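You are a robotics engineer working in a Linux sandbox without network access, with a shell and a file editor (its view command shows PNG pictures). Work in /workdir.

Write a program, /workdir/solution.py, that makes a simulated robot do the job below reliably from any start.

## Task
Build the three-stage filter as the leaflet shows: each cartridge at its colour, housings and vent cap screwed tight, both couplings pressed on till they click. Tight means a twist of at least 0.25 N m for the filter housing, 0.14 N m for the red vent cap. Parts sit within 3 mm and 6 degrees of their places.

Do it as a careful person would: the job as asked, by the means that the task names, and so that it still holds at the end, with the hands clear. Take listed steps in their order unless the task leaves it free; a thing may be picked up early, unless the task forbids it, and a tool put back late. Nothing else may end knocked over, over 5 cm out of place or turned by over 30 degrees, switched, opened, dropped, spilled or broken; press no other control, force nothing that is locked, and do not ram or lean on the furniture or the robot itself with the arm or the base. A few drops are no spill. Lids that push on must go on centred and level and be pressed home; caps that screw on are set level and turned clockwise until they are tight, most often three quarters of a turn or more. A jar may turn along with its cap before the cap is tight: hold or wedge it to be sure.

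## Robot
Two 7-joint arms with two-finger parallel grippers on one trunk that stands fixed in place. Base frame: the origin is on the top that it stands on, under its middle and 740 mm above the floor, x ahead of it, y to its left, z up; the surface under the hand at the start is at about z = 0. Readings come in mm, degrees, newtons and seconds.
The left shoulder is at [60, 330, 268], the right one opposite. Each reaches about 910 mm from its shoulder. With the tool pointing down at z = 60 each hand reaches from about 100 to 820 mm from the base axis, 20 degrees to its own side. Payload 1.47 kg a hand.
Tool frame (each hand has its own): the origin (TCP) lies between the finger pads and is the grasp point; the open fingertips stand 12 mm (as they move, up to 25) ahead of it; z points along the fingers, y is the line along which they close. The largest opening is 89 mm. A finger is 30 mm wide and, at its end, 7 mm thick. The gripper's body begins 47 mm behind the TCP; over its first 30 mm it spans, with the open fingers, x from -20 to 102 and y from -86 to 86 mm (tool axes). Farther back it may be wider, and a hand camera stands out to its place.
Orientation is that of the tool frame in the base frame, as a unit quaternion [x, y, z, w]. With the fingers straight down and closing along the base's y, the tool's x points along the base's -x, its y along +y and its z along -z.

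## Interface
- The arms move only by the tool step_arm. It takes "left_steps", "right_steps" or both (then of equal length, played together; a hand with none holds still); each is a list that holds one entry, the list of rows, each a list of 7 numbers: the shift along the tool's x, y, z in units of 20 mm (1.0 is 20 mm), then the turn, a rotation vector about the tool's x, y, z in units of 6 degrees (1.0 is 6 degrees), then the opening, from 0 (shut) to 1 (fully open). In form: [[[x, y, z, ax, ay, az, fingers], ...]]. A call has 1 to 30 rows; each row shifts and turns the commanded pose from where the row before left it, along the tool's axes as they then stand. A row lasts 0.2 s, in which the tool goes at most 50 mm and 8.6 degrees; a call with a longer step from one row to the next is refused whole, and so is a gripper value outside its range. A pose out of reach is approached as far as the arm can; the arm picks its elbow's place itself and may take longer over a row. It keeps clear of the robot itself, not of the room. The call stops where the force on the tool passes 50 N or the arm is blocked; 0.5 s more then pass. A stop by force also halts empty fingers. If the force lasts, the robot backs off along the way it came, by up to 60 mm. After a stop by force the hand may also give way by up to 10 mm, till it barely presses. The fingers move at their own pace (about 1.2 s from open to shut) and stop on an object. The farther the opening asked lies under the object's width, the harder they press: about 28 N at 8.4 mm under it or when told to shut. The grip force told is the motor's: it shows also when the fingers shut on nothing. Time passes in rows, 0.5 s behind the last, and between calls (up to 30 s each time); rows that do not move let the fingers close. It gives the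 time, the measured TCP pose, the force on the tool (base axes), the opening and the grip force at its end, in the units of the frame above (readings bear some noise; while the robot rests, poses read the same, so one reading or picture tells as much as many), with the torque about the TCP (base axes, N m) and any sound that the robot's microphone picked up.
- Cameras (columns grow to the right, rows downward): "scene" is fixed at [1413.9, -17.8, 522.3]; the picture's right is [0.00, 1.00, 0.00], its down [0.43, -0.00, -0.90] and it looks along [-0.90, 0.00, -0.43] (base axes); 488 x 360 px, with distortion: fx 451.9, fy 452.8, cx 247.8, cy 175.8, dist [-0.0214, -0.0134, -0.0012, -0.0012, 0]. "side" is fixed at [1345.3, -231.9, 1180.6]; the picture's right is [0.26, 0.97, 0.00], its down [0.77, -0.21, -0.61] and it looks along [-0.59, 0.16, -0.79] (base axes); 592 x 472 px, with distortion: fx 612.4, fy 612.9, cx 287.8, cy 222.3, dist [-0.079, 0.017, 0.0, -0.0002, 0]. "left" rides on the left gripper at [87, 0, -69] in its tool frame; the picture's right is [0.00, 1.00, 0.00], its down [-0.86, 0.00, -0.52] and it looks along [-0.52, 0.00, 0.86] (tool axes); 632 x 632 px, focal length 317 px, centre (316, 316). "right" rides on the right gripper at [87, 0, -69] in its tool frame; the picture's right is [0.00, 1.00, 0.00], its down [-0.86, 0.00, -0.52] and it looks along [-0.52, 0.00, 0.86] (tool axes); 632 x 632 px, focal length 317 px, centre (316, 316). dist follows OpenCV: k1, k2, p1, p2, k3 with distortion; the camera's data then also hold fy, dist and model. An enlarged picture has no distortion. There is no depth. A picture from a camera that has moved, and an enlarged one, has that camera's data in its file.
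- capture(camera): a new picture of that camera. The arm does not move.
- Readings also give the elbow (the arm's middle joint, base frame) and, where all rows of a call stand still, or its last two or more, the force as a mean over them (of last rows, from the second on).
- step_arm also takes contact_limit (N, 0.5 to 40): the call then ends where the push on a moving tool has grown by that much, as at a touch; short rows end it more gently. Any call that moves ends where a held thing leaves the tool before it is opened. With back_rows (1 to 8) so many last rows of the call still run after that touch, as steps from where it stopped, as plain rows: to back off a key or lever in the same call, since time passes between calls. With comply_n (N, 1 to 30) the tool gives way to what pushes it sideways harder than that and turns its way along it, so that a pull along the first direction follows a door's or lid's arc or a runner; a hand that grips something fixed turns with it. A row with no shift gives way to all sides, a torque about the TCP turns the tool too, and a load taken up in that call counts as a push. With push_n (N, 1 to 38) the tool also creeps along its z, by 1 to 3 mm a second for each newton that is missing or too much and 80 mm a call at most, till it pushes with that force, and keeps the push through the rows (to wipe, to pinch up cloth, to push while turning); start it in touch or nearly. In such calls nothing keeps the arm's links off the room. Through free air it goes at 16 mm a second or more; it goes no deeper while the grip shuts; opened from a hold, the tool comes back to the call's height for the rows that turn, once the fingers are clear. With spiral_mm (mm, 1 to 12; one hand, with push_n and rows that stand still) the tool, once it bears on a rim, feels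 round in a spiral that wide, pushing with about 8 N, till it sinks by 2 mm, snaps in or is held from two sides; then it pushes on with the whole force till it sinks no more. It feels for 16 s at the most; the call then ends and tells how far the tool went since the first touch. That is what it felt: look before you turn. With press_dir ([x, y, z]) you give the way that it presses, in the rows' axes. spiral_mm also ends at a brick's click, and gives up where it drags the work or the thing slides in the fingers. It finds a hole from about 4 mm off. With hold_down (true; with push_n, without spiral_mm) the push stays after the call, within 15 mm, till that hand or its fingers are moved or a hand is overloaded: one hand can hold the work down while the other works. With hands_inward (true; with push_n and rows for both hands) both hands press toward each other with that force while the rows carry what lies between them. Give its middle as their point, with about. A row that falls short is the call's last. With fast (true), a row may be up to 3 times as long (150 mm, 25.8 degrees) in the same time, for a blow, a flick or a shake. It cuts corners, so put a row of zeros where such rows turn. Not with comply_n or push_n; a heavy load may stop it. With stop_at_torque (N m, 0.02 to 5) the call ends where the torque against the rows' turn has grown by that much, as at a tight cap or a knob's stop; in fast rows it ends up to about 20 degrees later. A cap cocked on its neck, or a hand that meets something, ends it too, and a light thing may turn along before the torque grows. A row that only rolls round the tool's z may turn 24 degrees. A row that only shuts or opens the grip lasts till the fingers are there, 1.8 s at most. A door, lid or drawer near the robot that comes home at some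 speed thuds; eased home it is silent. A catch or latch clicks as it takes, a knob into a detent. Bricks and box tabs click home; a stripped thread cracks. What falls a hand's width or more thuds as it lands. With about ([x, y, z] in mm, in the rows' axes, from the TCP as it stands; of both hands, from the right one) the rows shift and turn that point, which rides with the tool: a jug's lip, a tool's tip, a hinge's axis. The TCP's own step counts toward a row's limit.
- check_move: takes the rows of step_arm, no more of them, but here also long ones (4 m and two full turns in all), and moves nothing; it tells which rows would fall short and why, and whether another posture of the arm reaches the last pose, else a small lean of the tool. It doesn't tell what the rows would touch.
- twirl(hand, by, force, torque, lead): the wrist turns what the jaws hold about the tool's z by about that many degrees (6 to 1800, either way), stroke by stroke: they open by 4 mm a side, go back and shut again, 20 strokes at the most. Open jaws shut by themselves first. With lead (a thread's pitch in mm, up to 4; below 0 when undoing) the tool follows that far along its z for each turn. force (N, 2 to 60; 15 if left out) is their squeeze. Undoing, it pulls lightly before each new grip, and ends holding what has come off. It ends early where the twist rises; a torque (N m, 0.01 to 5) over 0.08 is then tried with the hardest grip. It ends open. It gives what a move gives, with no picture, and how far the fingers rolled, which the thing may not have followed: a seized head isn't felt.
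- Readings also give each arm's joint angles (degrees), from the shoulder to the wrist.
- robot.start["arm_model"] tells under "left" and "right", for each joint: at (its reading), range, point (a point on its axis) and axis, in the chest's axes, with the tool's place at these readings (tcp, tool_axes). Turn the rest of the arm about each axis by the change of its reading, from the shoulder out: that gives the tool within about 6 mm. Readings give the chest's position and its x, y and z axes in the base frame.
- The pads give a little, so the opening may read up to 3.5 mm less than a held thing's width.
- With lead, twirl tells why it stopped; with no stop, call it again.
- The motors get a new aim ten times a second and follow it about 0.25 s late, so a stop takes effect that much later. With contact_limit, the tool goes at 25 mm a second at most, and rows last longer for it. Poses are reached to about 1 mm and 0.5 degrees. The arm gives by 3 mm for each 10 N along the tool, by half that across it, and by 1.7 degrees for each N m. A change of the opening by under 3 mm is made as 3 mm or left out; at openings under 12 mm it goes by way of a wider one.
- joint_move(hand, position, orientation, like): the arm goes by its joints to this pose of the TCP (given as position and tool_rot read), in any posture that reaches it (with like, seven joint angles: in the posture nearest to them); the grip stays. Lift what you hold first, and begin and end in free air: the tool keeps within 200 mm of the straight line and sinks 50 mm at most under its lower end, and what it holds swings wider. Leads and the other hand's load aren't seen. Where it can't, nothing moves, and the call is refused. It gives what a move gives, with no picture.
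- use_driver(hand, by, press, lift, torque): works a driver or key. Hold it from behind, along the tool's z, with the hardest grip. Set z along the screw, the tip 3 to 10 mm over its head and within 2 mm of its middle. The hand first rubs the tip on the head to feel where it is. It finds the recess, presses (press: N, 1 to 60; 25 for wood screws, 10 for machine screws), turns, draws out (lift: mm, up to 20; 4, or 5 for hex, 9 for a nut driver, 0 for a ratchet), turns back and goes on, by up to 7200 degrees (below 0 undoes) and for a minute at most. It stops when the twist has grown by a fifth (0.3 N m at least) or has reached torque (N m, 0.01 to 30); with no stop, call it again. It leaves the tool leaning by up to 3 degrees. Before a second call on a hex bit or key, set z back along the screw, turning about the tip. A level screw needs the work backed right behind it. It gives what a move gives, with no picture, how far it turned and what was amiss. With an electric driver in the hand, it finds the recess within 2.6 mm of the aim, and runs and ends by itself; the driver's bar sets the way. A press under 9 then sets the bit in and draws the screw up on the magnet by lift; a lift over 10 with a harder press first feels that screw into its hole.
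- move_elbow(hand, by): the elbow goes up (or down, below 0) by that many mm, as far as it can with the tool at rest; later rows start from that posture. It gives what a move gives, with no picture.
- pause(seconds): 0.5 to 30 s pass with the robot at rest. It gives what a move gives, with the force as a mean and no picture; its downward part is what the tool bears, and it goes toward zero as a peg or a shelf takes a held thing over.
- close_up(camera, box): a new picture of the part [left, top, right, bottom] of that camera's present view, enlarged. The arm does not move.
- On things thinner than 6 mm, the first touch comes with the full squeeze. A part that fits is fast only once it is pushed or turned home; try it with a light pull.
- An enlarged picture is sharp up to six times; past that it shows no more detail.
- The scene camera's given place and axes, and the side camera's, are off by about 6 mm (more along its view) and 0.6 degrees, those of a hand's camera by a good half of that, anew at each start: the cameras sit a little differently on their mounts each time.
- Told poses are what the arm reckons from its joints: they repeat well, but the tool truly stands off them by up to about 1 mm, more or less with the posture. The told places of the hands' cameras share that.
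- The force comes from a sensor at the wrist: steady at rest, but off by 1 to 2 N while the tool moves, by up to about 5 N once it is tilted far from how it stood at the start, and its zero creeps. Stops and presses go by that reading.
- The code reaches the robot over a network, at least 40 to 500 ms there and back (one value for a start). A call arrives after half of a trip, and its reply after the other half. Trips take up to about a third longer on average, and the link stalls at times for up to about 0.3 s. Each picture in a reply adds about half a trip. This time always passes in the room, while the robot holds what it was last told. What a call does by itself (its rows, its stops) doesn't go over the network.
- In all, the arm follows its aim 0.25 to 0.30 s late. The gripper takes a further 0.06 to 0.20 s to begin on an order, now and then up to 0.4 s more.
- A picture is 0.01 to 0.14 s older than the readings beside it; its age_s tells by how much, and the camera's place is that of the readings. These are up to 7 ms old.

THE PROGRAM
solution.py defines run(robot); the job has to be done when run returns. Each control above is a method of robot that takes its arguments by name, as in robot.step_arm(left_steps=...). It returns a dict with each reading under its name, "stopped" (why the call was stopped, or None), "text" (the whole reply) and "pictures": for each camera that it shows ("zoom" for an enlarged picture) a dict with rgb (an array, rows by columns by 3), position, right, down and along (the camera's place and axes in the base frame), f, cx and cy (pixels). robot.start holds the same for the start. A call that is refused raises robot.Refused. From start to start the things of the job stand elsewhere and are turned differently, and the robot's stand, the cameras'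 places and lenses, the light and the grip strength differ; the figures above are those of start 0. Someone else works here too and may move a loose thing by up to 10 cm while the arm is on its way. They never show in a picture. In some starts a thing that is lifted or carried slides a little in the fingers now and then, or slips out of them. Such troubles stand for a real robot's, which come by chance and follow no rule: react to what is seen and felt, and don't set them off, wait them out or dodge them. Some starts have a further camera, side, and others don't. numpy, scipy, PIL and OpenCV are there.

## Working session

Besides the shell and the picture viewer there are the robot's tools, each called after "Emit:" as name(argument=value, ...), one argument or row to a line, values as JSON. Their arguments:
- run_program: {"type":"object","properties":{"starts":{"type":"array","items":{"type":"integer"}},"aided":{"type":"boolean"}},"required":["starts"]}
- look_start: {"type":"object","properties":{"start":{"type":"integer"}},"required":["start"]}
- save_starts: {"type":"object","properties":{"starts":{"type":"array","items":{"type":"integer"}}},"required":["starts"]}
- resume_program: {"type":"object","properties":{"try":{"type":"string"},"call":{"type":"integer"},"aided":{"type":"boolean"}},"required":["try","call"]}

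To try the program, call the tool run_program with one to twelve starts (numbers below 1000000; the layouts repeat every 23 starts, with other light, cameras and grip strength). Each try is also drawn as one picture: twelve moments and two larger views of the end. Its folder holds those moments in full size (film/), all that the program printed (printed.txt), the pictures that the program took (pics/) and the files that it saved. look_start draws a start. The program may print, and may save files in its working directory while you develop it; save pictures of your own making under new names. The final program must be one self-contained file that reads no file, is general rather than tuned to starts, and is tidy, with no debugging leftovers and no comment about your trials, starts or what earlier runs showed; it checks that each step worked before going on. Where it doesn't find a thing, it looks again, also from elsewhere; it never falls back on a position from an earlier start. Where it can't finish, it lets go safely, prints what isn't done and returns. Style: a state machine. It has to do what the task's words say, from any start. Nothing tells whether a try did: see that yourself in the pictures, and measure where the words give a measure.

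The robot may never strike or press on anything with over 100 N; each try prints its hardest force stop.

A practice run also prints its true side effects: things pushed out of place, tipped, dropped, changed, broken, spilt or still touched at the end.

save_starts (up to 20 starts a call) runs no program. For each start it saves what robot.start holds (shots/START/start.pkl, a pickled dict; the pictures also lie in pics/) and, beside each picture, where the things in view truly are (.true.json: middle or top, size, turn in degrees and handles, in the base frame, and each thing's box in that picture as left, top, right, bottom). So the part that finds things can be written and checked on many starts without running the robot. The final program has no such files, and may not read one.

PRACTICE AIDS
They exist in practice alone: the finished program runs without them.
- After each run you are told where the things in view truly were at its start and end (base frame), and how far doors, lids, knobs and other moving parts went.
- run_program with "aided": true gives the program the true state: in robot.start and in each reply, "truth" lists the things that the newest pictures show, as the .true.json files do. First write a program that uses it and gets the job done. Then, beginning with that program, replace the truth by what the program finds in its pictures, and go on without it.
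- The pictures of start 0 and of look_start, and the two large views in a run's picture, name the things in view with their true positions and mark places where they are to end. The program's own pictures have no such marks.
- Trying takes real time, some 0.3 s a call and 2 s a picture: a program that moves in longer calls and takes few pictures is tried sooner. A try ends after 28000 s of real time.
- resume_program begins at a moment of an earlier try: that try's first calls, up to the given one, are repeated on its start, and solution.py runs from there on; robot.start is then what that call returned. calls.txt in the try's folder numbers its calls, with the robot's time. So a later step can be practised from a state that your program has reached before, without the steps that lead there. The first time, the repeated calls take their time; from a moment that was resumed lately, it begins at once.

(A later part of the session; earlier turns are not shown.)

```bash
cd /workdir && wc -l src/*.py && cat tmp/build.sh && free -m && nproc && cat src/d_vision.py
```

```text
  192 src/a_geometry.py
  170 src/b_robot.py
  265 src/c_arm.py
  256 src/d_vision.py
  177 src/e_things.py
  117 src/f_scene.py
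  306 src/g_plan.py
  541 src/h_job.py
 2024 total
#!/bin/bash
# usage: build.sh [extra files] ; concatenates src and extras into solution.py
cd /workdir; cat src/*.py "$@" > solution.py; python3 -m py_compile solution.py && rm -rf __pycache__
               total        used        free      shared  buff/cache   available
Mem:            3984         340        3478          13         396        3644
Swap:              0           0           0
2
# ---------------------------------------------------------------- seeing

LENS = np.array([87.0, 0.0, -69.0])
# A bias is what an arm's readings are off by: its camera's shift and turn, then the arm's own shift.
LIKELY_BIAS = np.array([3, 3, 3, 0.4, 0.4, 0.4, 1, 1, 1])


def hand_solids(tool, opening):
    """The parts of a hand that hide things from its camera."""
    y, tip = opening / 2, fingertip(opening)
    solids = [box(tool, [-30, -70, -150], [30, 70, -44])]
    for low, high in (([-17, y + 1, tip - 40], [17, y + 9, tip + 1]),
                      ([-10, y + 6, tip - 50], [10, y + 22, tip - 5]),
                      ([-17, y, -90], [17, 92, tip - 38])):
        solids.append(box(tool, low, high))
        solids.append(box(tool, [low[0], -high[1], low[2]], [high[0], -low[1], high[2]]))
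    return solids


class View:
    """A picture from a hand's camera. All views of one arm share its bias."""

    def __init__(self, picture, bias, screens):
        axes = np.array([picture["right"], picture["down"], picture["along"]], float).T
        self.told = Pose(np.array(picture["position"], float), Rotation.from_matrix(axes).as_matrix())
        self.bias, self.focal = bias, picture["f"]
        self.centre = np.array([picture["cx"], picture["cy"]]) - 0.5
        self.size = np.array(picture["rgb"].shape[1::-1])
        self.screens, self.shadows = screens, {}
        self.hide_behind([])
        logs = np.log(cv2.GaussianBlur(picture["rgb"].astype(np.float32), (0, 0), 0.8) + 8)
        red, green, blue = np.moveaxis(logs, -1, 0)
        self.tones = np.stack([red - green, blue - green, (red + green + blue) / 3])
        plain = (np.hypot(*self.tones[:2]) < 0.2) & (green > 4.2)
        if plain.mean() > 0.03:
            self.tones -= np.median(self.tones[:, plain], axis=1)[:, None, None]
        self.maps = {}

    def camera(self, change=0.0):
        bias = self.bias + change
        return self.told.shifted(bias[6:]).then(Pose(bias[:3], turn(bias[3:6])))

    def hide_behind(self, solids):
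        """From now on, what lies behind these solids or the robot counts as not seen."""
        rows, columns = np.indices(self.size[::-1] // 4 + 1) * 4 + 1.5
        rays = np.stack([columns - self.centre[0], rows - self.centre[1], 0 * rows + self.focal], -1)
        camera = self.camera()
        rays = rays / self.focal @ camera.axes.T
        self.shadows = {solid: self.shadows[solid] if solid in self.shadows
                        else solid.ray_lengths(camera.at, rays) for solid in self.screens + solids}
        self.depths = np.min([np.full(rays.shape[:2], np.inf), *self.shadows.values()], 0)

    def project(self, points, camera=None):
        """Pixels and depths of points."""
        local = (camera or self.camera()).local(points)
        depth = np.maximum(local[..., 2], 1.0)
        return local[..., :2] * (self.focal / depth)[..., None] + self.centre, depth

    def sees(self, pixels, depth):
        inside = ((pixels > 2) & (pixels < self.size - 3)).all(-1) & (depth > 1)
        return inside & (depth < self.read(self.depths, pixels / 4 - 0.4))

    @staticmethod
    def read(image, pixels):
        index = np.clip(pixels + 0.5, 0, np.array(image.shape[::-1]) - 1).astype(int)
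        return image[index[..., 1], index[..., 0]]

    def map(self, colour):
        """How much each pixel has of a colour: about 0 on the table, 1 on that colour."""
        if colour not in self.maps:
            self.maps[colour] = np.float32(COLOURS[colour](*self.tones))
        return self.maps[colour]


def share(values):
    return np.clip(values, 0, 1)


def spread_out(values):
    return cv2.dilate(np.float32(values), np.ones((7, 7)))


def closed_up(values):
    return cv2.morphologyEx(np.float32(values), cv2.MORPH_CLOSE, np.ones((7, 7)))


COLOURS = {
    "red": lambda r, b, tone: share((r + b) / 0.6),
    "blue": lambda r, b, tone: share((b - r) / 0.7),
    "green": lambda r, b, tone: share(np.minimum(-r, -b) / 0.22),
    "brass": lambda r, b, tone: share((-b - np.abs(r)) / 0.5),
    "orange": lambda r, b, tone: share(np.minimum(r, -b) / 0.4),
    "wood": lambda r, b, tone: share(np.minimum(r / 0.2, -b / 0.3)),
    "cream": lambda r, b, tone: (np.clip((r - b) / 0.15, -0.7, 1.4) * share((tone + 0.8) / 0.3)
                                 * (1 - spread_out(share((r - b - 0.45) / 0.2)))),
    "cool": lambda r, b, tone: (np.clip((b - r) / 0.13, -3, 3)
                                * (1 - spread_out(share((np.hypot(r, b) - 0.3) / 0.1)))),
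    "light": lambda r, b, tone: np.clip(tone, -0.5, 0.8) / 0.35,
    "paper": lambda r, b, tone: closed_up(np.clip(tone, -0.5, 0.8) / 0.35),
    "dark": lambda r, b, tone: np.clip(-tone, -0.2, 1.5) / 0.6,
    "inlet": lambda r, b, tone: spread_out(share((b - r) / 0.7)) * spread_out(share((-b - np.abs(r)) / 0.5)),
}


class Band:
    """A coloured stretch of a round body. At a closed end, the end face has that colour too."""

    def __init__(self, colour, low, high, radius, closed=(True, True), offset=(0, 0), faces=None):
        self.colour, self.ends, self.radius = colour, (low, high), radius
        self.closed, self.offset, self.faces = closed, np.array([*offset, 0.0]), faces

    def outline(self, eye, count):
        """Points of the outline as seen from eyes, the way along it at each, and the way out."""
        eye = eye - self.offset
        middle = np.arctan2(eye[:, 1], eye[:, 0])[:, None]
        limb = np.arccos(np.minimum(self.radius / length(eye[:, :2]), 1))[:, None]
        steps = (np.arange(count) + 0.5) / count
        pieces = []
        for z, sign, closed in zip(self.ends, (-1, 1), self.closed):
            behind = (closed & (sign * (eye[:, 2] - z) > 0))[:, None]
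            span = np.where(behind, 2 * np.pi - 2 * limb, 2 * limb)
            out = heading(np.degrees(middle + np.where(behind, limb, -limb) + span * steps))
            along = np.cross(UP, out) * (self.radius * span / count)[..., None]
            pieces.append((self.radius * out + z * UP, along, np.where(behind[..., None], out, sign * UP)))
        height = self.ends[1] - self.ends[0]
        steps = steps[::2] + 0.5 / count if height < self.radius else steps
        for sign in (-1, 1):
            out = heading(np.degrees(middle + sign * limb + 0 * steps))
            points = self.radius * out + (self.ends[0] + height * steps)[:, None] * UP
            pieces.append((points, 0 * out + UP * height / len(steps) * (limb > 0)[..., None], out))
        points, along, out = (np.concatenate(piece, 1) for piece in zip(*pieces))
        if self.faces:
            along = along * (self.faces * (eye[:, 2] - self.ends[0]) > 0)[:, None, None]
        return points + self.offset, along, out


class Face:
    """A coloured flat polygon that shows from one side."""

    def __init__(self, colour, corners, side):
        self.colour, self.corners, self.side = colour, np.array(corners, float), np.array(side, float)

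    def outline(self, eye, count):
        edges = np.roll(self.corners, -1, 0) - self.corners
        counts = np.ceil(1.5 * count * length(edges) / length(edges).max()).astype(int)
        middle = self.corners.mean(0)
        points = np.vstack([corner + edge * ((np.arange(n) + 0.5) / n)[:, None]
                            for corner, edge, n in zip(self.corners, edges, counts)])
        shown = ((eye - middle) @ self.side > 0)[:, None, None]
        along = np.repeat(edges / counts[:, None], counts, 0) * shown
        return points + 0 * along, along, points - middle + 0 * along


def trace(figure, at, axes, view, count):
    """A figure's outline in a view, for several poses: its points in the thing's frame, their
    pixels, outward normals, pixels to a mm, the length each stands for, and which ones show."""
    camera = view.camera()
    eye = np.einsum("nji,nj->ni", axes, camera.at - at)
    local, along, out = figure.outline(eye, count)
    normal = np.cross(along, unit(local - eye[:, None]))
    extent = length(normal)
    normal = unit(normal) * np.sign((normal * out).sum(-1))[..., None]
    back = np.swapaxes(axes, 1, 2)
    points = at[:, None] + local @ back
    pixels, depth = view.project(points, camera)
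    outward = view.project(points + normal @ back, camera)[0] - pixels
    return local, pixels, unit(outward), length(outward), extent, view.sees(pixels, depth) & (extent > 0)


def evidence(figures, at, axes, views, margin, count=4):
    """For several poses, how clearly the pictures show the figures' outlines: 0 to 1."""
    total, weight = np.zeros(len(at)), np.zeros(len(at))
    for view in views:
        found, shown, whole = 0.0, 0.0, 1e-6
        for figure in figures:
            _, pixels, normals, scale, extent, seen = trace(figure, at, axes, view, count)
            step = normals * np.maximum(margin * scale, 1.5)[..., None]
            image = view.map(figure.colour)
            contrast = np.clip(view.read(image, pixels - step) - view.read(image, pixels + step), -0.3, 1)
            found += (contrast * extent * seen).sum(1)
            shown += (extent * seen).sum(1)
            whole += extent.sum(1)
        total += found / whole
        weight += shown / whole
    return total / (weight + 0.15 * np.sqrt(len(views)))


def unevenness(view, face, radius):
    """How much a round face's colour varies in a view, apart from a steady shading."""
    spots = grid(*[np.linspace(-radius, radius, 17)] * 2, [0.0])
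    pixels, depth = view.project(face.place(spots))
    seen = view.sees(pixels, depth) & (length(spots) < radius)
    tones = np.array([view.read(tone, pixels[seen]) for tone in view.tones]).T
    plane = spots[seen] + UP
    return np.sqrt(((tones - plane @ np.linalg.lstsq(plane, tones, rcond=None)[0]) ** 2).sum() / max(seen.sum(), 1))


def find_edges(figure, pose, view, reach):
    """Outline points (thing's frame), with normal, nearest colour edge and pixel noise of each."""
    local, pixels, normals, scale, extent, seen = (
        v[0] for v in trace(figure, pose.at[None], pose.axes[None], view, 16))
    stride = np.maximum(reach * scale / 12, 0.45)
    offsets = np.arange(-16, 17)
    probes = np.float32(pixels[:, None] + (stride[:, None] * offsets)[..., None] * normals[:, None])
    profiles = cv2.remap(view.map(figure.colour), probes[..., 0], probes[..., 1], cv2.INTER_LINEAR,
                         borderMode=cv2.BORDER_REPLICATE)
    drop = -5.0 * gaussian_filter1d(profiles, 2.0, axis=1, order=1)
    best = (np.minimum(drop, 1.5) * np.exp(-(offsets / 18) ** 2))[:, 3:-3].argmax(1) + 3
    before, peak, after = (drop[np.arange(len(best)), best + k] for k in (-1, 0, 1))
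    place = offsets[best] + np.clip(0.5 * (before - after) / (before - 2 * peak + after - 1e-9), -0.5, 0.5)
    good = seen & (peak > 0.2) & (peak >= np.maximum(before, after))
    noise = 2 * stride * np.sqrt(np.maximum(1, 12 * stride / np.maximum(extent * scale, 1e-3)))
    edges = pixels + (place * stride)[:, None] * normals
    return local[good], normals[good], edges[good], noise[good], 2 * stride[good]


def adjust(figures, pose, views, freedom, reaches, biases=()):
    """Shifts and turns a pose until the figures' outlines lie on the pictures' edges.

    Each row of freedom is a likely error of the pose: a shift and a turn, in base axes.
    The given biases are corrected along with it, and the outlines may swell or shrink a little."""
    freedom, count = np.array(freedom, float), len(freedom)
    values = np.concatenate([np.zeros(count + 1), *(bias / LIKELY_BIAS for bias in biases)])

    def moved(values):
        change = values[:count] @ freedom
        return Pose(pose.at + change[:3], turn(change[3:]) @ pose.axes)

    def biases_in(values):
        return values[count + 1:].reshape(-1, len(LIKELY_BIAS)) * LIKELY_BIAS

    def misfits(values):
        now, tried = moved(values), biases_in(values)
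        errors = []
        for view, (local, normals, edges, noise, tolerance) in zip(views, samples):
            change = sum(new - bias for new, bias in zip(tried, biases) if bias is view.bias)
            pixels, depth = view.project(now.place(local), view.camera(change))
            miss = ((pixels - edges) * normals).sum(1) + 0.3 * values[count] * view.focal / depth
            errors.append(np.sign(miss) * np.sqrt(np.log1p((miss / tolerance) ** 2)) * tolerance / noise)
        return np.concatenate(errors + [values])

    for reach in reaches:
        samples = [[np.concatenate(v) for v in zip(*(find_edges(f, moved(values), view, reach) for f in figures))]
                   for view in views]
        values = least_squares(misfits, values, max_nfev=10).x
        for bias, new in zip(biases, biases_in(values)):
            bias[:] = new
    return moved(values)


def freedom(shift=0.0, lift=0.0, lean=0.0, spin=0.0):
    """Likely errors of a pose, for adjust."""
    rows = np.diag([shift, shift, lift, lean, lean, spin])
    return rows[rows.any(1)]
```

```bash
cd /workdir && cat src/h_job.py
```

```text
# ---------------------------------------------------------------- the job

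SURVEY = [((300, 190, 590), (90, 170, 0)), ((470, 230, 590), (450, 200, 0)),
          ((640, 230, 540), (800, 180, 0)), ((420, 500, 560), (430, 430, 0))]
UNKNOWN = box(WORLD, [230, -900, 0], [1200, 900, 290])
CLUTTER = box(WORLD, [-300, -900, 0], [1200, 900, 62])
MOST_SETBACKS = 4


class Job:
    """The state machine. Each state is a method that returns the next one."""

    def __init__(self, robot):
        readings = dict(robot.start)
        self.arms = [Arm(robot, side, readings) for side in ("left", "right")]
        self.scene = Scene()
        self.planner = Planner(self.scene, self.arms)
        self.views, self.is_calibrated, self.is_board_moved, self.setbacks = [], False, False, 0
        self.part = self.seat = self.transfer = self.stop = self.in_hand = None

    def run(self):
        state = self.raise_arms
        while state:
            try:
                state = state()
            except Setback as setback:
                print(f"{state.__name__}: {setback}")
                needs_other_reach = isinstance(setback, Refusal) and self.setbacks < MOST_SETBACKS
                self.setbacks += 0.25 if needs_other_reach else 1
                if not needs_other_reach:
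                    state = self.recover if self.setbacks < MOST_SETBACKS + 4 else self.finish
                elif state == self.fetch:
                    state = self.choose

    # ---- shared moves

    def obstacles(self):
        """What a travelling arm keeps away from: also the layer in which loose things may have been moved."""
        solids = self.scene.solids(self.part if self.in_hand else None)
        return solids + [CLUTTER if self.scene.leaflet.pose else UNKNOWN]

    def start(self, reach, what):
        """Takes an arm to the first pose of a reach, with the other arm out of its way."""
        if not reach:
            raise Setback(f"no arm can {what}")
        self.arm = arm = reach.arm
        other = self.planner.other(arm)
        work = np.array(list(itertools.accumulate(
            reach.poses[1:], lambda joints, pose: arm.linkage.follow(joints, pose)[0], initial=reach.posture)))
        parking = self.planner.parking(other, np.linspace(arm.joints, reach.posture, 6), work)
        try:
            if parking is not None:
                other.travel(parking, self.obstacles() + arm.linkage.solids(arm.joints))
            parked = other.linkage.solids(other.joints)
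            if arm.gaps(work, hand_balls(reach.opening), parked).min() < 0:
                raise Refusal(f"the {other.side} arm is in the way")
            arm.travel(reach.posture, self.obstacles() + parked)
            if not self.in_hand and abs(arm.opening - reach.opening) > 2:
                arm.jaws(reach.opening)
            if reach.poses[1:]:
                arm.try_out(reach.poses[1:])
        except Refusal:
            arm.refused.append(reach.poses[0])
            raise
        return arm

    def find_again(self, views, errors, guesses=()):
        """Corrects the part's pose; if it isn't there any more, it counts as missing."""
        if not self.scene.measure(self.part, views, errors, (8, 4, 2, 1.2), guesses):
            self.part.put(None)
            raise Setback(f"the {self.part.kind.name} is gone")

    def come_down(self, pose, gap=8.0):
        """Lowers the hand to a pose, feeling for what shouldn't be there."""
        arm = self.arm
        arm.go(Pose(pose.at + UP * (arm.aim.at[2] - pose.at[2]), pose.axes), 10.0)
        arm.settle(pose.shifted(UP * gap), 5.0, contact_limit=6)
        arm.go(pose, 2.0, contact_limit=6)

    def take(self, low, high):
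        """Shuts the fingers on the part and lifts it."""
        arm, part = self.arm, self.part
        arm.jaws(0)
        if not low < arm.opening < high:
            raise Setback(f"the fingers didn't get the {part.kind.name}")
        self.in_hand, part.seat, part.is_inspected = arm.pose.inverse().then(part.pose), None, False
        balls = part.kind.balls()
        arm.load = np.c_[self.in_hand.place(balls[:, :3]), balls[:, 3]]
        arm.rise(HOVER, 8.0)

    def measure_in_hand(self):
        """Corrects the held part's pose if it has slid or turned between the fingers."""
        arm, part = self.arm, self.part
        view = arm.look(arm.pose.place(self.in_hand.at), part.kind.height + 2 * part.kind.radius + 40)
        part.put(arm.pose.then(self.in_hand))
        to_base = np.kron(np.eye(2), arm.pose.axes.T)
        if part.kind is RING:
            self.scene.measure(part, [view], np.diag([2, 1.5, 2, 6, 6, 0.1]) @ to_base, (8, 4, 2, 1.2))
        else:
            along = [np.r_[5 * part.pose.axes[:, 2], 0, 0, 0]]
            in_plane = (np.diag([3, 0, 3, 0, 5, 0]) @ to_base)[::2]
            self.scene.measure_slide(part, view, [along, in_plane[:2], in_plane])
        self.in_hand = arm.pose.inverse().then(part.pose)

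    def carrying_to(self, goal, in_hand):
        """The tool's pose, near its present one, that puts the axis of a pose in the hand on a goal's."""
        now = self.arm.pose.then(in_hand)
        swing = turn_onto(now.axes[:, 2], goal.axes[:, 2])
        return self.arm.pose.turned(swing, now.at).shifted(goal.at - now.at)

    def let_go(self, opening, height):
        arm = self.arm
        self.part.put(arm.pose.then(self.in_hand))
        arm.jaws(opening)
        self.in_hand, arm.load = None, np.zeros((0, 4))
        arm.rise(height)

    # ---- states that get to know the scene

    def raise_arms(self):
        for arm in self.arms:
            arm.rise(max(330 - arm.pose.at[2], 0))
            out = level(arm.pose.at - arm.linkage.shoulder)
            arm.go(Pose(level(arm.linkage.shoulder) + unit(out) * min(length(out), 450) + UP * 420, arm.pose.axes))
        return self.survey

    def survey(self):
        self.views = []
        for arm in self.arms:
            mirror = np.array([1, np.sign(arm.linkage.shoulder[1]), 1])
            for eye, target in SURVEY:
                options = [(0.0, [viewing(eye * mirror, target * mirror, -90)])]
                reach = self.planner.either_arm(options, hand_balls(FULL_OPENING), self.obstacles(), FULL_OPENING, [arm])
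                if reach:
                    self.views.append(self.start(reach, "survey the table").look())
        scene = self.scene
        if not self.is_calibrated:
            scene.find(scene.manifold, self.views)
            if not scene.manifold.pose:
                raise Setback("the manifold isn't to be seen")
            self.fit_manifold(MANIFOLD.figures, [10, 6, 4])
        for thing in scene.things[1:]:
            if not thing.seat:
                thing.put(None)
                thing.is_inspected = False
        scene.find_missing(self.views)
        if not scene.leaflet.pose:
            raise Setback("the leaflet isn't to be seen")
        return self.look_further if self.is_calibrated else self.calibrate

    def fit_manifold(self, figures, reaches):
        """Corrects the manifold's pose and the arms' biases, so that all views agree."""
        manifold = self.scene.manifold
        self.scene.screen(self.views, manifold)
        manifold.put(adjust(figures, manifold.pose, self.views, freedom(shift=10, spin=2), reaches,
                            [arm.bias for arm in self.arms]))

    def calibrate(self):
        scene = self.scene
        for arm, spot in itertools.product(self.arms, NIPPLES.values()):
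            target, views = scene.manifold.pose.place([*spot, 45]), []
            for distance in (230, 170):
                reach = self.planner.viewpoint(target, distance, scene.manifold, views, [arm])
                if reach:
                    views.append(self.start(reach, "look at the manifold").look(target, 160))
            self.views += views
        self.fit_manifold(MANIFOLD.figures, [8, 5])
        self.fit_manifold(FITTINGS, [3, 2, 1.2, 0.8])
        self.is_calibrated = True
        for thing in scene.things[1:]:
            if thing.pose and not scene.measure(thing, self.views, freedom(shift=6, spin=3), (8, 4)):
                thing.put(None)
        scene.find_missing(self.views)
        return self.look_further

    def look_further(self):
        """Looks over the table from other places as long as a thing is missing."""
        known = np.array([thing.pose.at for thing in self.scene.things if thing.pose])
        low, high = known.min(0), known.max(0)
        for target in grid(np.linspace(low[0], high[0], 4), np.linspace(low[1], high[1], 3), [20.0]):
            if not self.scene.missing():
                break
            reach = self.planner.viewpoint(target, 380)
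            if reach:
                self.views.append(self.start(reach, "look further").look())
                self.scene.find_missing(self.views[-2:])
        if self.scene.missing():
            raise Setback("not found: " + ", ".join(thing.kind.name for thing in self.scene.missing()))
        return self.choose

    def inspect(self):
        """Finds out from close by how the part rests."""
        part, scene, views = self.part, self.scene, []
        target = part.pose.at
        for _ in range(2):
            reach = self.planner.viewpoint(target, 240, part, views)
            views.append(self.start(reach, f"look at the {part.kind.name}").look(target, 300))
        scene.find(part, views, box(Pose(level(target), np.eye(3)), [-130, -130, 0], [130, 130, 0]))
        if not part.pose:
            raise Setback(f"the {part.kind.name} is gone")
        self.find_again(views, freedom(shift=3, spin=5))
        if part.kind is HOUSING or part.kind in CARTRIDGES.values():
            self.tell_ends_apart(views)
        part.is_inspected = True
        return self.choose

    def tell_ends_apart(self, views):
        """Turns round the pose of a part whose outline is alike at both ends, unless its upper end is the plain one."""
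        part, kind = self.part, self.part.kind
        if is_lying(part.pose):
            reach = self.planner.viewpoint(part.pose.at, 230, part, slant=42, axis=part.pose.axes[:, 2])
            views = views + [self.start(reach, f"look at the {kind.name}'s end").look(part.pose.at, 200)]
            self.scene.screen(views, part)
        side = np.sign(part.pose.local(views[-1].camera().at)[2])
        end = part.pose.backed(-side * kind.height / 2)
        if (unevenness(views[-1], end, 0.7 * kind.radius) > 0.08) == (side > 0):
            part.put(Pose(part.pose.at, part.pose.axes * [1, -1, -1]))
        self.find_again(views, freedom(shift=2, spin=3))

    # ---- states that build

    def open_seats(self):
        """The seats of the first step that isn't done."""
        done = [part.seat for part in self.scene.parts if part.is_home]
        steps = ([seat for seat in step if seat not in done] for step in ASSEMBLY)
        return next(filter(None, steps), [])

    def choose(self):
        seats, scene = self.open_seats(), self.scene
        if not seats or self.setbacks > MOST_SETBACKS:
            return self.withdraw
        if scene.missing() or not self.is_calibrated:
            return self.survey
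        for self.part in scene.parts:
            if self.part.seat and not self.part.is_home:
                return self.fasten
        pairs = [(part, seat) for seat in seats for part in scene.parts if part.kind is seat.kind and not part.seat]
        if seats[0].kind is RING:
            if not self.is_board_moved and any(self.planner.span(ring.pose.at) < 150 for ring in scene.rings_on_pegs()):
                return self.pull_board
            self.part, self.seat = min(pairs, key=lambda pair: scene.is_flat_on_peg(pair[0]))
            if scene.is_flat_on_peg(self.part):
                return self.tip_ring
            return self.fetch_ring if self.part.is_inspected else self.inspect
        for self.part, _ in pairs:
            if not self.part.is_inspected:
                return self.inspect
        plan = self.planner.next_transfer(pairs)
        if not plan:
            return self.roll_closer
        self.part, self.seat, self.transfer = plan
        return self.fetch

    def roll_closer(self):
        part = self.part
        part.is_inspected = False
        reach = is_lying(part.pose) and self.planner.rolling(part)
        arm = self.start(reach, f"reach the {part.kind.name}")
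        touch, end = reach.poses[-2:]
        self.come_down(touch.shifted(6 * UP))
        if arm.glide(touch.shifted(-5 * UP), 0.7, contact_limit=1.5):
            arm.glide(arm.aim.shifted(end.at - touch.at), 2.0, push_n=4, press_dir=(-UP @ touch.axes).tolist())
            part.put(part.pose.shifted((end.at - touch.at) / 2))
        arm.aim = arm.pose
        arm.rise(50, 4.0)
        self.setbacks += 1
        return self.choose

    def fetch(self):
        part, hold, pick = self.part, self.transfer.hold, self.transfer.pick
        arm = self.start(pick, f"take the {part.kind.name}")
        planned = Pose(part.pose.at, pick.poses[-1].axes @ hold.tool.axes.T)
        part.put(planned)
        view = arm.look(planned.at, part.kind.height + 100)
        if not self.scene.measure(part, [view], freedom(shift=3, spin=5)):
            raise Setback(f"the {part.kind.name} isn't where it was")
        self.come_down(part.pose.then(planned.inverse().then(pick.poses[-1])))
        self.take(hold.width - 5, hold.width + 3)
        self.stop = self.transfer.stop
        return self.set_aside if self.stop else self.set_on_seat

    def hold_now(self):
        return Hold(self.in_hand.inverse(), self.arm.opening, 0)

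    def set_aside(self):
        part, stop = self.part, self.stop
        reach = self.planner.place(self.arm, part, spins(stop), self.hold_now(), HOVER)
        arm = self.start(reach, f"put the {part.kind.name} down")
        self.measure_in_hand()
        tool = self.carrying_to(stop, self.in_hand)
        arm.go(tool.shifted(UP * 20), 8.0, contact_limit=5)
        arm.glide(tool.shifted(-5 * UP), 0.7, contact_limit=1.5)
        self.let_go(reach.opening + 4, HOVER)
        part.put(stop)
        return self.choose

    def set_on_seat(self):
        part, seat = self.part, self.seat
        reach = self.planner.mounting(self.arm, part, seat, self.hold_now())
        arm = self.start(reach, f"mount the {part.kind.name}")
        self.measure_in_hand()
        resting = self.carrying_to(self.scene.seat_pose(seat, seat.rests), self.in_hand)
        height = seat.meets - seat.rests
        arm.go(resting.shifted(UP * (height + 30)), 8.0)
        arm.settle(resting.shifted(UP * (height + 14)), 4.0, contact_limit=4)
        zero, arm.has_clicked = arm.force, False
        for _ in range(3):
            arm.glide(Pose(level(arm.aim.at) + UP * (resting.at[2] - 5), resting.axes), 1.2, contact_limit=3)
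            if arm.pose.at[2] > resting.at[2] + min(height / 3, 3):
                arm.feel_in(8)
            if arm.pose.at[2] < resting.at[2] + 10:
                break
            arm.rise(3, 3.0)
        else:
            raise Setback(f"the {part.kind.name} doesn't go onto its seat")
        arm.press(12 if part.kind in COUPLINGS.values() else 3, zero)
        arm.ease_off(zero)
        self.let_go(reach.opening, height + 40)
        part.seat = seat
        return self.check if arm.has_clicked else self.fasten

    def pull_board(self):
        """Makes room for the hand between the rings and an arm's pedestal."""
        self.part = board = self.scene.board
        rings, planned = self.scene.rings_on_pegs(), board.pose
        reach = self.planner.pulling(board, rings)
        arm = self.start(reach, "pull the board")
        self.find_again([arm.look()], freedom(shift=3, spin=1))
        grip, end = (board.pose.then(planned.inverse().then(pose)) for pose in reach.poses[-2:])
        self.come_down(grip)
        arm.jaws(0)
        self.is_board_moved = True
        arm.glide(end, 2.0, contact_limit=6)
        for thing in (board, *rings):
            thing.put(thing.pose.shifted(level(arm.pose.at - grip.at)))
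        arm.jaws(reach.opening)
        arm.rise(HOVER)
        return self.choose

    def tip_ring(self):
        ring = self.part
        reach = self.planner.tip(ring)
        arm = self.start(reach, "tip a ring up")
        planned = ring.pose.at
        self.find_again([arm.look(planned, 140)], freedom(shift=4))
        pinch, rolled, leaning = (pose.shifted(ring.pose.at - planned) for pose in reach.poses[-4:-1])
        self.come_down(pinch, 12.0)
        arm.jaws(52)
        arm.go(rolled, 2.5)
        arm.go(leaning, 2.0)
        arm.jaws(64)
        arm.rise(HOVER, 8.0)
        toward = unit(level(leaning.at - rolled.at))
        ring.put(Pose(ring.pose.at + 11 * toward, turn(np.cross(UP, toward), RING_LEAN)))
        return self.fetch_ring

    def fetch_ring(self):
        ring = self.part
        reach = self.planner.pick_ring(ring)
        arm = self.start(reach, "take the ring")
        planned = reach.poses[-1]
        out = unit(level(planned.at - ring.pose.at))
        peg = min(self.scene.peg_poses(), key=lambda pose: length(pose.at - ring.pose.at))
        self.find_again([arm.look(ring.pose.at, 140)], freedom(shift=4, lift=0.7, lean=6), [peg])
        if self.scene.is_flat_on_peg(ring):
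            raise Setback("the ring doesn't lean on its peg")
        wall = ring_wall(ring.pose, out)
        tool = Pose(level(wall) + UP * planned.at[2], planned.axes)
        self.come_down(tool, 14.0)
        arm.glide(Pose(wall + UP * (fingertip(12) - 7.5), tool.axes), 0.25, contact_limit=0.8)
        self.take(4, 16)
        return self.set_ring

    def set_ring(self):
        ring, seat, arm = self.part, self.seat, self.arm
        self.measure_in_hand()
        reach = self.planner.mounting_ring(arm, ring, seat, leaning_out(self.in_hand.inverse()))
        self.start(reach, "mount the ring")
        self.measure_in_hand()
        goal = self.scene.seat_pose(seat, BOSS_TOP + 2.5)
        tool = self.carrying_to(goal, leaning_out(self.in_hand.inverse()).inverse())
        outward = unit(level(tool.at - goal.at))
        arm.go(tool.shifted(UP * 40), 8.0)
        arm.settle(tool.shifted(UP * 26), 4.0)
        for offset in (0.3, 1.1, 1.9):
            arm.go(Pose(level(tool.at) + offset * outward + UP * (arm.aim.at[2] + 2), tool.axes))
            arm.glide(tool.shifted(offset * outward - 4 * UP), 0.8, contact_limit=1.5)
            if arm.pose.at[2] < tool.at[2] + 5:
                break
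        self.let_go(reach.opening, HOVER)
        ring.seat = seat
        return self.check

    def fasten(self):
        kind = self.part.kind
        if kind is RING:
            return self.press_ring
        if kind in (CAP, HOUSING):
            return self.screw_tight
        return self.press_coupling if kind in COUPLINGS.values() else self.check

    def press_ring(self):
        ring, seat = self.part, self.part.seat
        yaws = bearing(ring.pose.axes[:, 2]) + np.array([0, 180, 30, 210, -30, 150])
        reach = self.planner.over_seat(ring, seat.ends + 2, 50, 50, yaws=yaws)
        arm = self.start(reach, "press the ring down")
        tool = reach.poses[-1]
        self.come_down(tool.shifted(UP * 18))
        arm.glide(tool.shifted(-0.5 * UP), 1.0, contact_limit=12)
        arm.rise(HOVER)
        return self.check

    def screw_tight(self):
        part, seat = self.part, self.part.seat
        width = 2 * part.kind.radius
        depth, squeeze, torque, lead = (13, 15, 0.2, 1) if part.kind is CAP else (22, 20, 0.4, 3)
        tips = seat.rests + part.kind.height / 2 - depth
        reach = self.planner.over_seat(part, tips, width, width + 14, [-25, -50, -75, -25, 25, 50, 75])
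        arm = self.start(reach, f"screw the {part.kind.name} on")
        self.come_down(reach.poses[-8])
        for _ in range(6):
            reply = arm.call("twirl", hand=arm.side, by=360, force=squeeze, torque=torque, lead=lead)
            if reply["stopped"]:
                break
        arm.aim = arm.pose
        arm.jaws(width + 14)
        arm.rise(HOVER)
        if "rose to the torque" not in (reply["stopped"] or ""):
            raise Setback(f"the {part.kind.name} didn't get tight")
        return self.check

    def press_coupling(self):
        """Starts the coupling upright, held by its sleeve; then, held crosswise by its collar, presses it home."""
        part, seat = self.part, self.part.seat
        reach = self.planner.over_seat(part, seat.ends - 17, 25, 38, [30, 60, 90])
        arm = self.start(reach, f"press the {part.kind.name} on")
        proud = np.clip(part.pose.at[2] - seat.ends, 3, seat.rests - seat.ends)
        by_sleeve = reach.poses[-4].shifted(UP * proud)
        self.come_down(by_sleeve)
        arm.has_clicked = False
        sunk = self.push(12)
        if not arm.has_clicked:
            by_collar = reach.poses[-1].shifted(UP * (proud - sunk + 18.5))
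            arm.go(Pose(by_collar.at, by_sleeve.axes), 5.0)
            arm.settle(by_collar, 10.0)
            self.push(38)
        if arm.has_clicked:
            part.put(self.scene.seat_pose(seat, seat.ends))
            part.is_home, self.setbacks = True, 0
        arm.rise(HOVER)
        return self.choose if part.is_home else self.check

    def push(self, force):
        """Grips, pushes down until there is a click or that force, eases off and lets go. Returns the way made."""
        arm = self.arm
        zero, opening = arm.force, arm.asked
        arm.jaws(0)
        sunk = arm.press(force, zero)
        arm.ease_off(zero)
        arm.jaws(opening)
        return sunk

    def check(self):
        """Looks whether the part is home on its seat; in doubt, from a second side as well."""
        part, seat, views = self.part, self.part.seat, []
        home, resting = (self.scene.seat_pose(seat, height) for height in (seat.ends, seat.rests))
        errors = freedom(shift=1.5, lift=5, lean=10) if part.kind is RING else freedom(shift=0.3, lift=8, lean=0.5)
        while len(views) < 2 and not part.is_home:
            part.put(home)
            reach = self.planner.viewpoint(home.at, 200, part, views, slant=30 if part.kind is RING else 45)
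            views.append(self.start(reach, f"look at the {part.kind.name}").look(home.at, part.kind.height + 100))
            is_there = self.scene.measure(part, views, errors, (6, 3, 2, 1.2), [resting])
            miss = part.pose.at - home.at
            part.is_home = is_there and max(miss[2], length(miss[:2])) < 2.2 and angle(part.pose.axes[:, 2], UP) < 5.5
        if not is_there:
            part.seat = None
            part.put(None)
            raise Setback(f"the {part.kind.name} isn't on its seat")
        self.setbacks = 0 if part.is_home else self.setbacks + 1
        if part.is_home:
            part.put(home)
        return self.choose

    # ---- states that go on after a setback, or end the job

    def recover(self):
        """Gets the hand off whatever it met. A part that has slipped out is looked for anew."""
        arm, part = self.arm, self.part
        arm.aim, is_lost = arm.pose, self.in_hand and arm.is_empty
        if self.in_hand:
            part.put(arm.pose.then(self.in_hand))
        if part in self.scene.parts and not part.seat:
            part.is_inspected = False
            self.scene.stray_kinds.add(part.kind)
        if is_lost:
            self.in_hand, arm.load = None, np.zeros((0, 4))
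            if length(level(part.pose.at - self.scene.seat_pose(self.seat, 0).at)) < 15:
                part.seat = self.seat
            else:
                part.put(None)
        if not self.in_hand and arm.asked < arm.opening + 2:
            arm.jaws(arm.opening + 10)
        arm.glide(arm.aim.shifted(UP * np.clip(240 - arm.pose.at[2], 20, HOVER)), 5.0, contact_limit=15)
        if not self.in_hand:
            return self.check if is_lost and part.seat else self.choose
        if self.setbacks > MOST_SETBACKS + 1:
            return self.let_down
        return self.set_ring if part.kind is RING else self.put_back

    def put_back(self):
        for spot in self.planner.free_spots(self.part):
            for self.stop in self.planner.stops(self.arm, self.part, spot, self.hold_now()):
                return self.set_aside
        return self.let_down

    def let_down(self):
        """Sets down what the hand holds on whatever lies under it."""
        arm = self.arm
        arm.glide(arm.pose.shifted(-arm.pose.at[2] * UP), 1.5, contact_limit=2)
        self.let_go(arm.opening + 10, HOVER)
        return self.choose

    def withdraw(self):
        """Takes the hands clear of the work."""
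        for arm in self.arms:
            other = self.planner.other(arm)
            posture = min(self.planner.folded(arm), key=lambda joints: abs(joints[0]), default=arm.joints)
            arm.travel(posture, self.obstacles() + other.linkage.solids(other.joints))
        return self.finish

    def finish(self):
        done = [part.seat for part in self.scene.parts if part.is_home]
        for seat in itertools.chain(*ASSEMBLY):
            if seat not in done:
                print(f"not done: the {seat.kind.name} at {seat.spot} on the manifold")
        return None


def run(robot):
    Job(robot).run()
```

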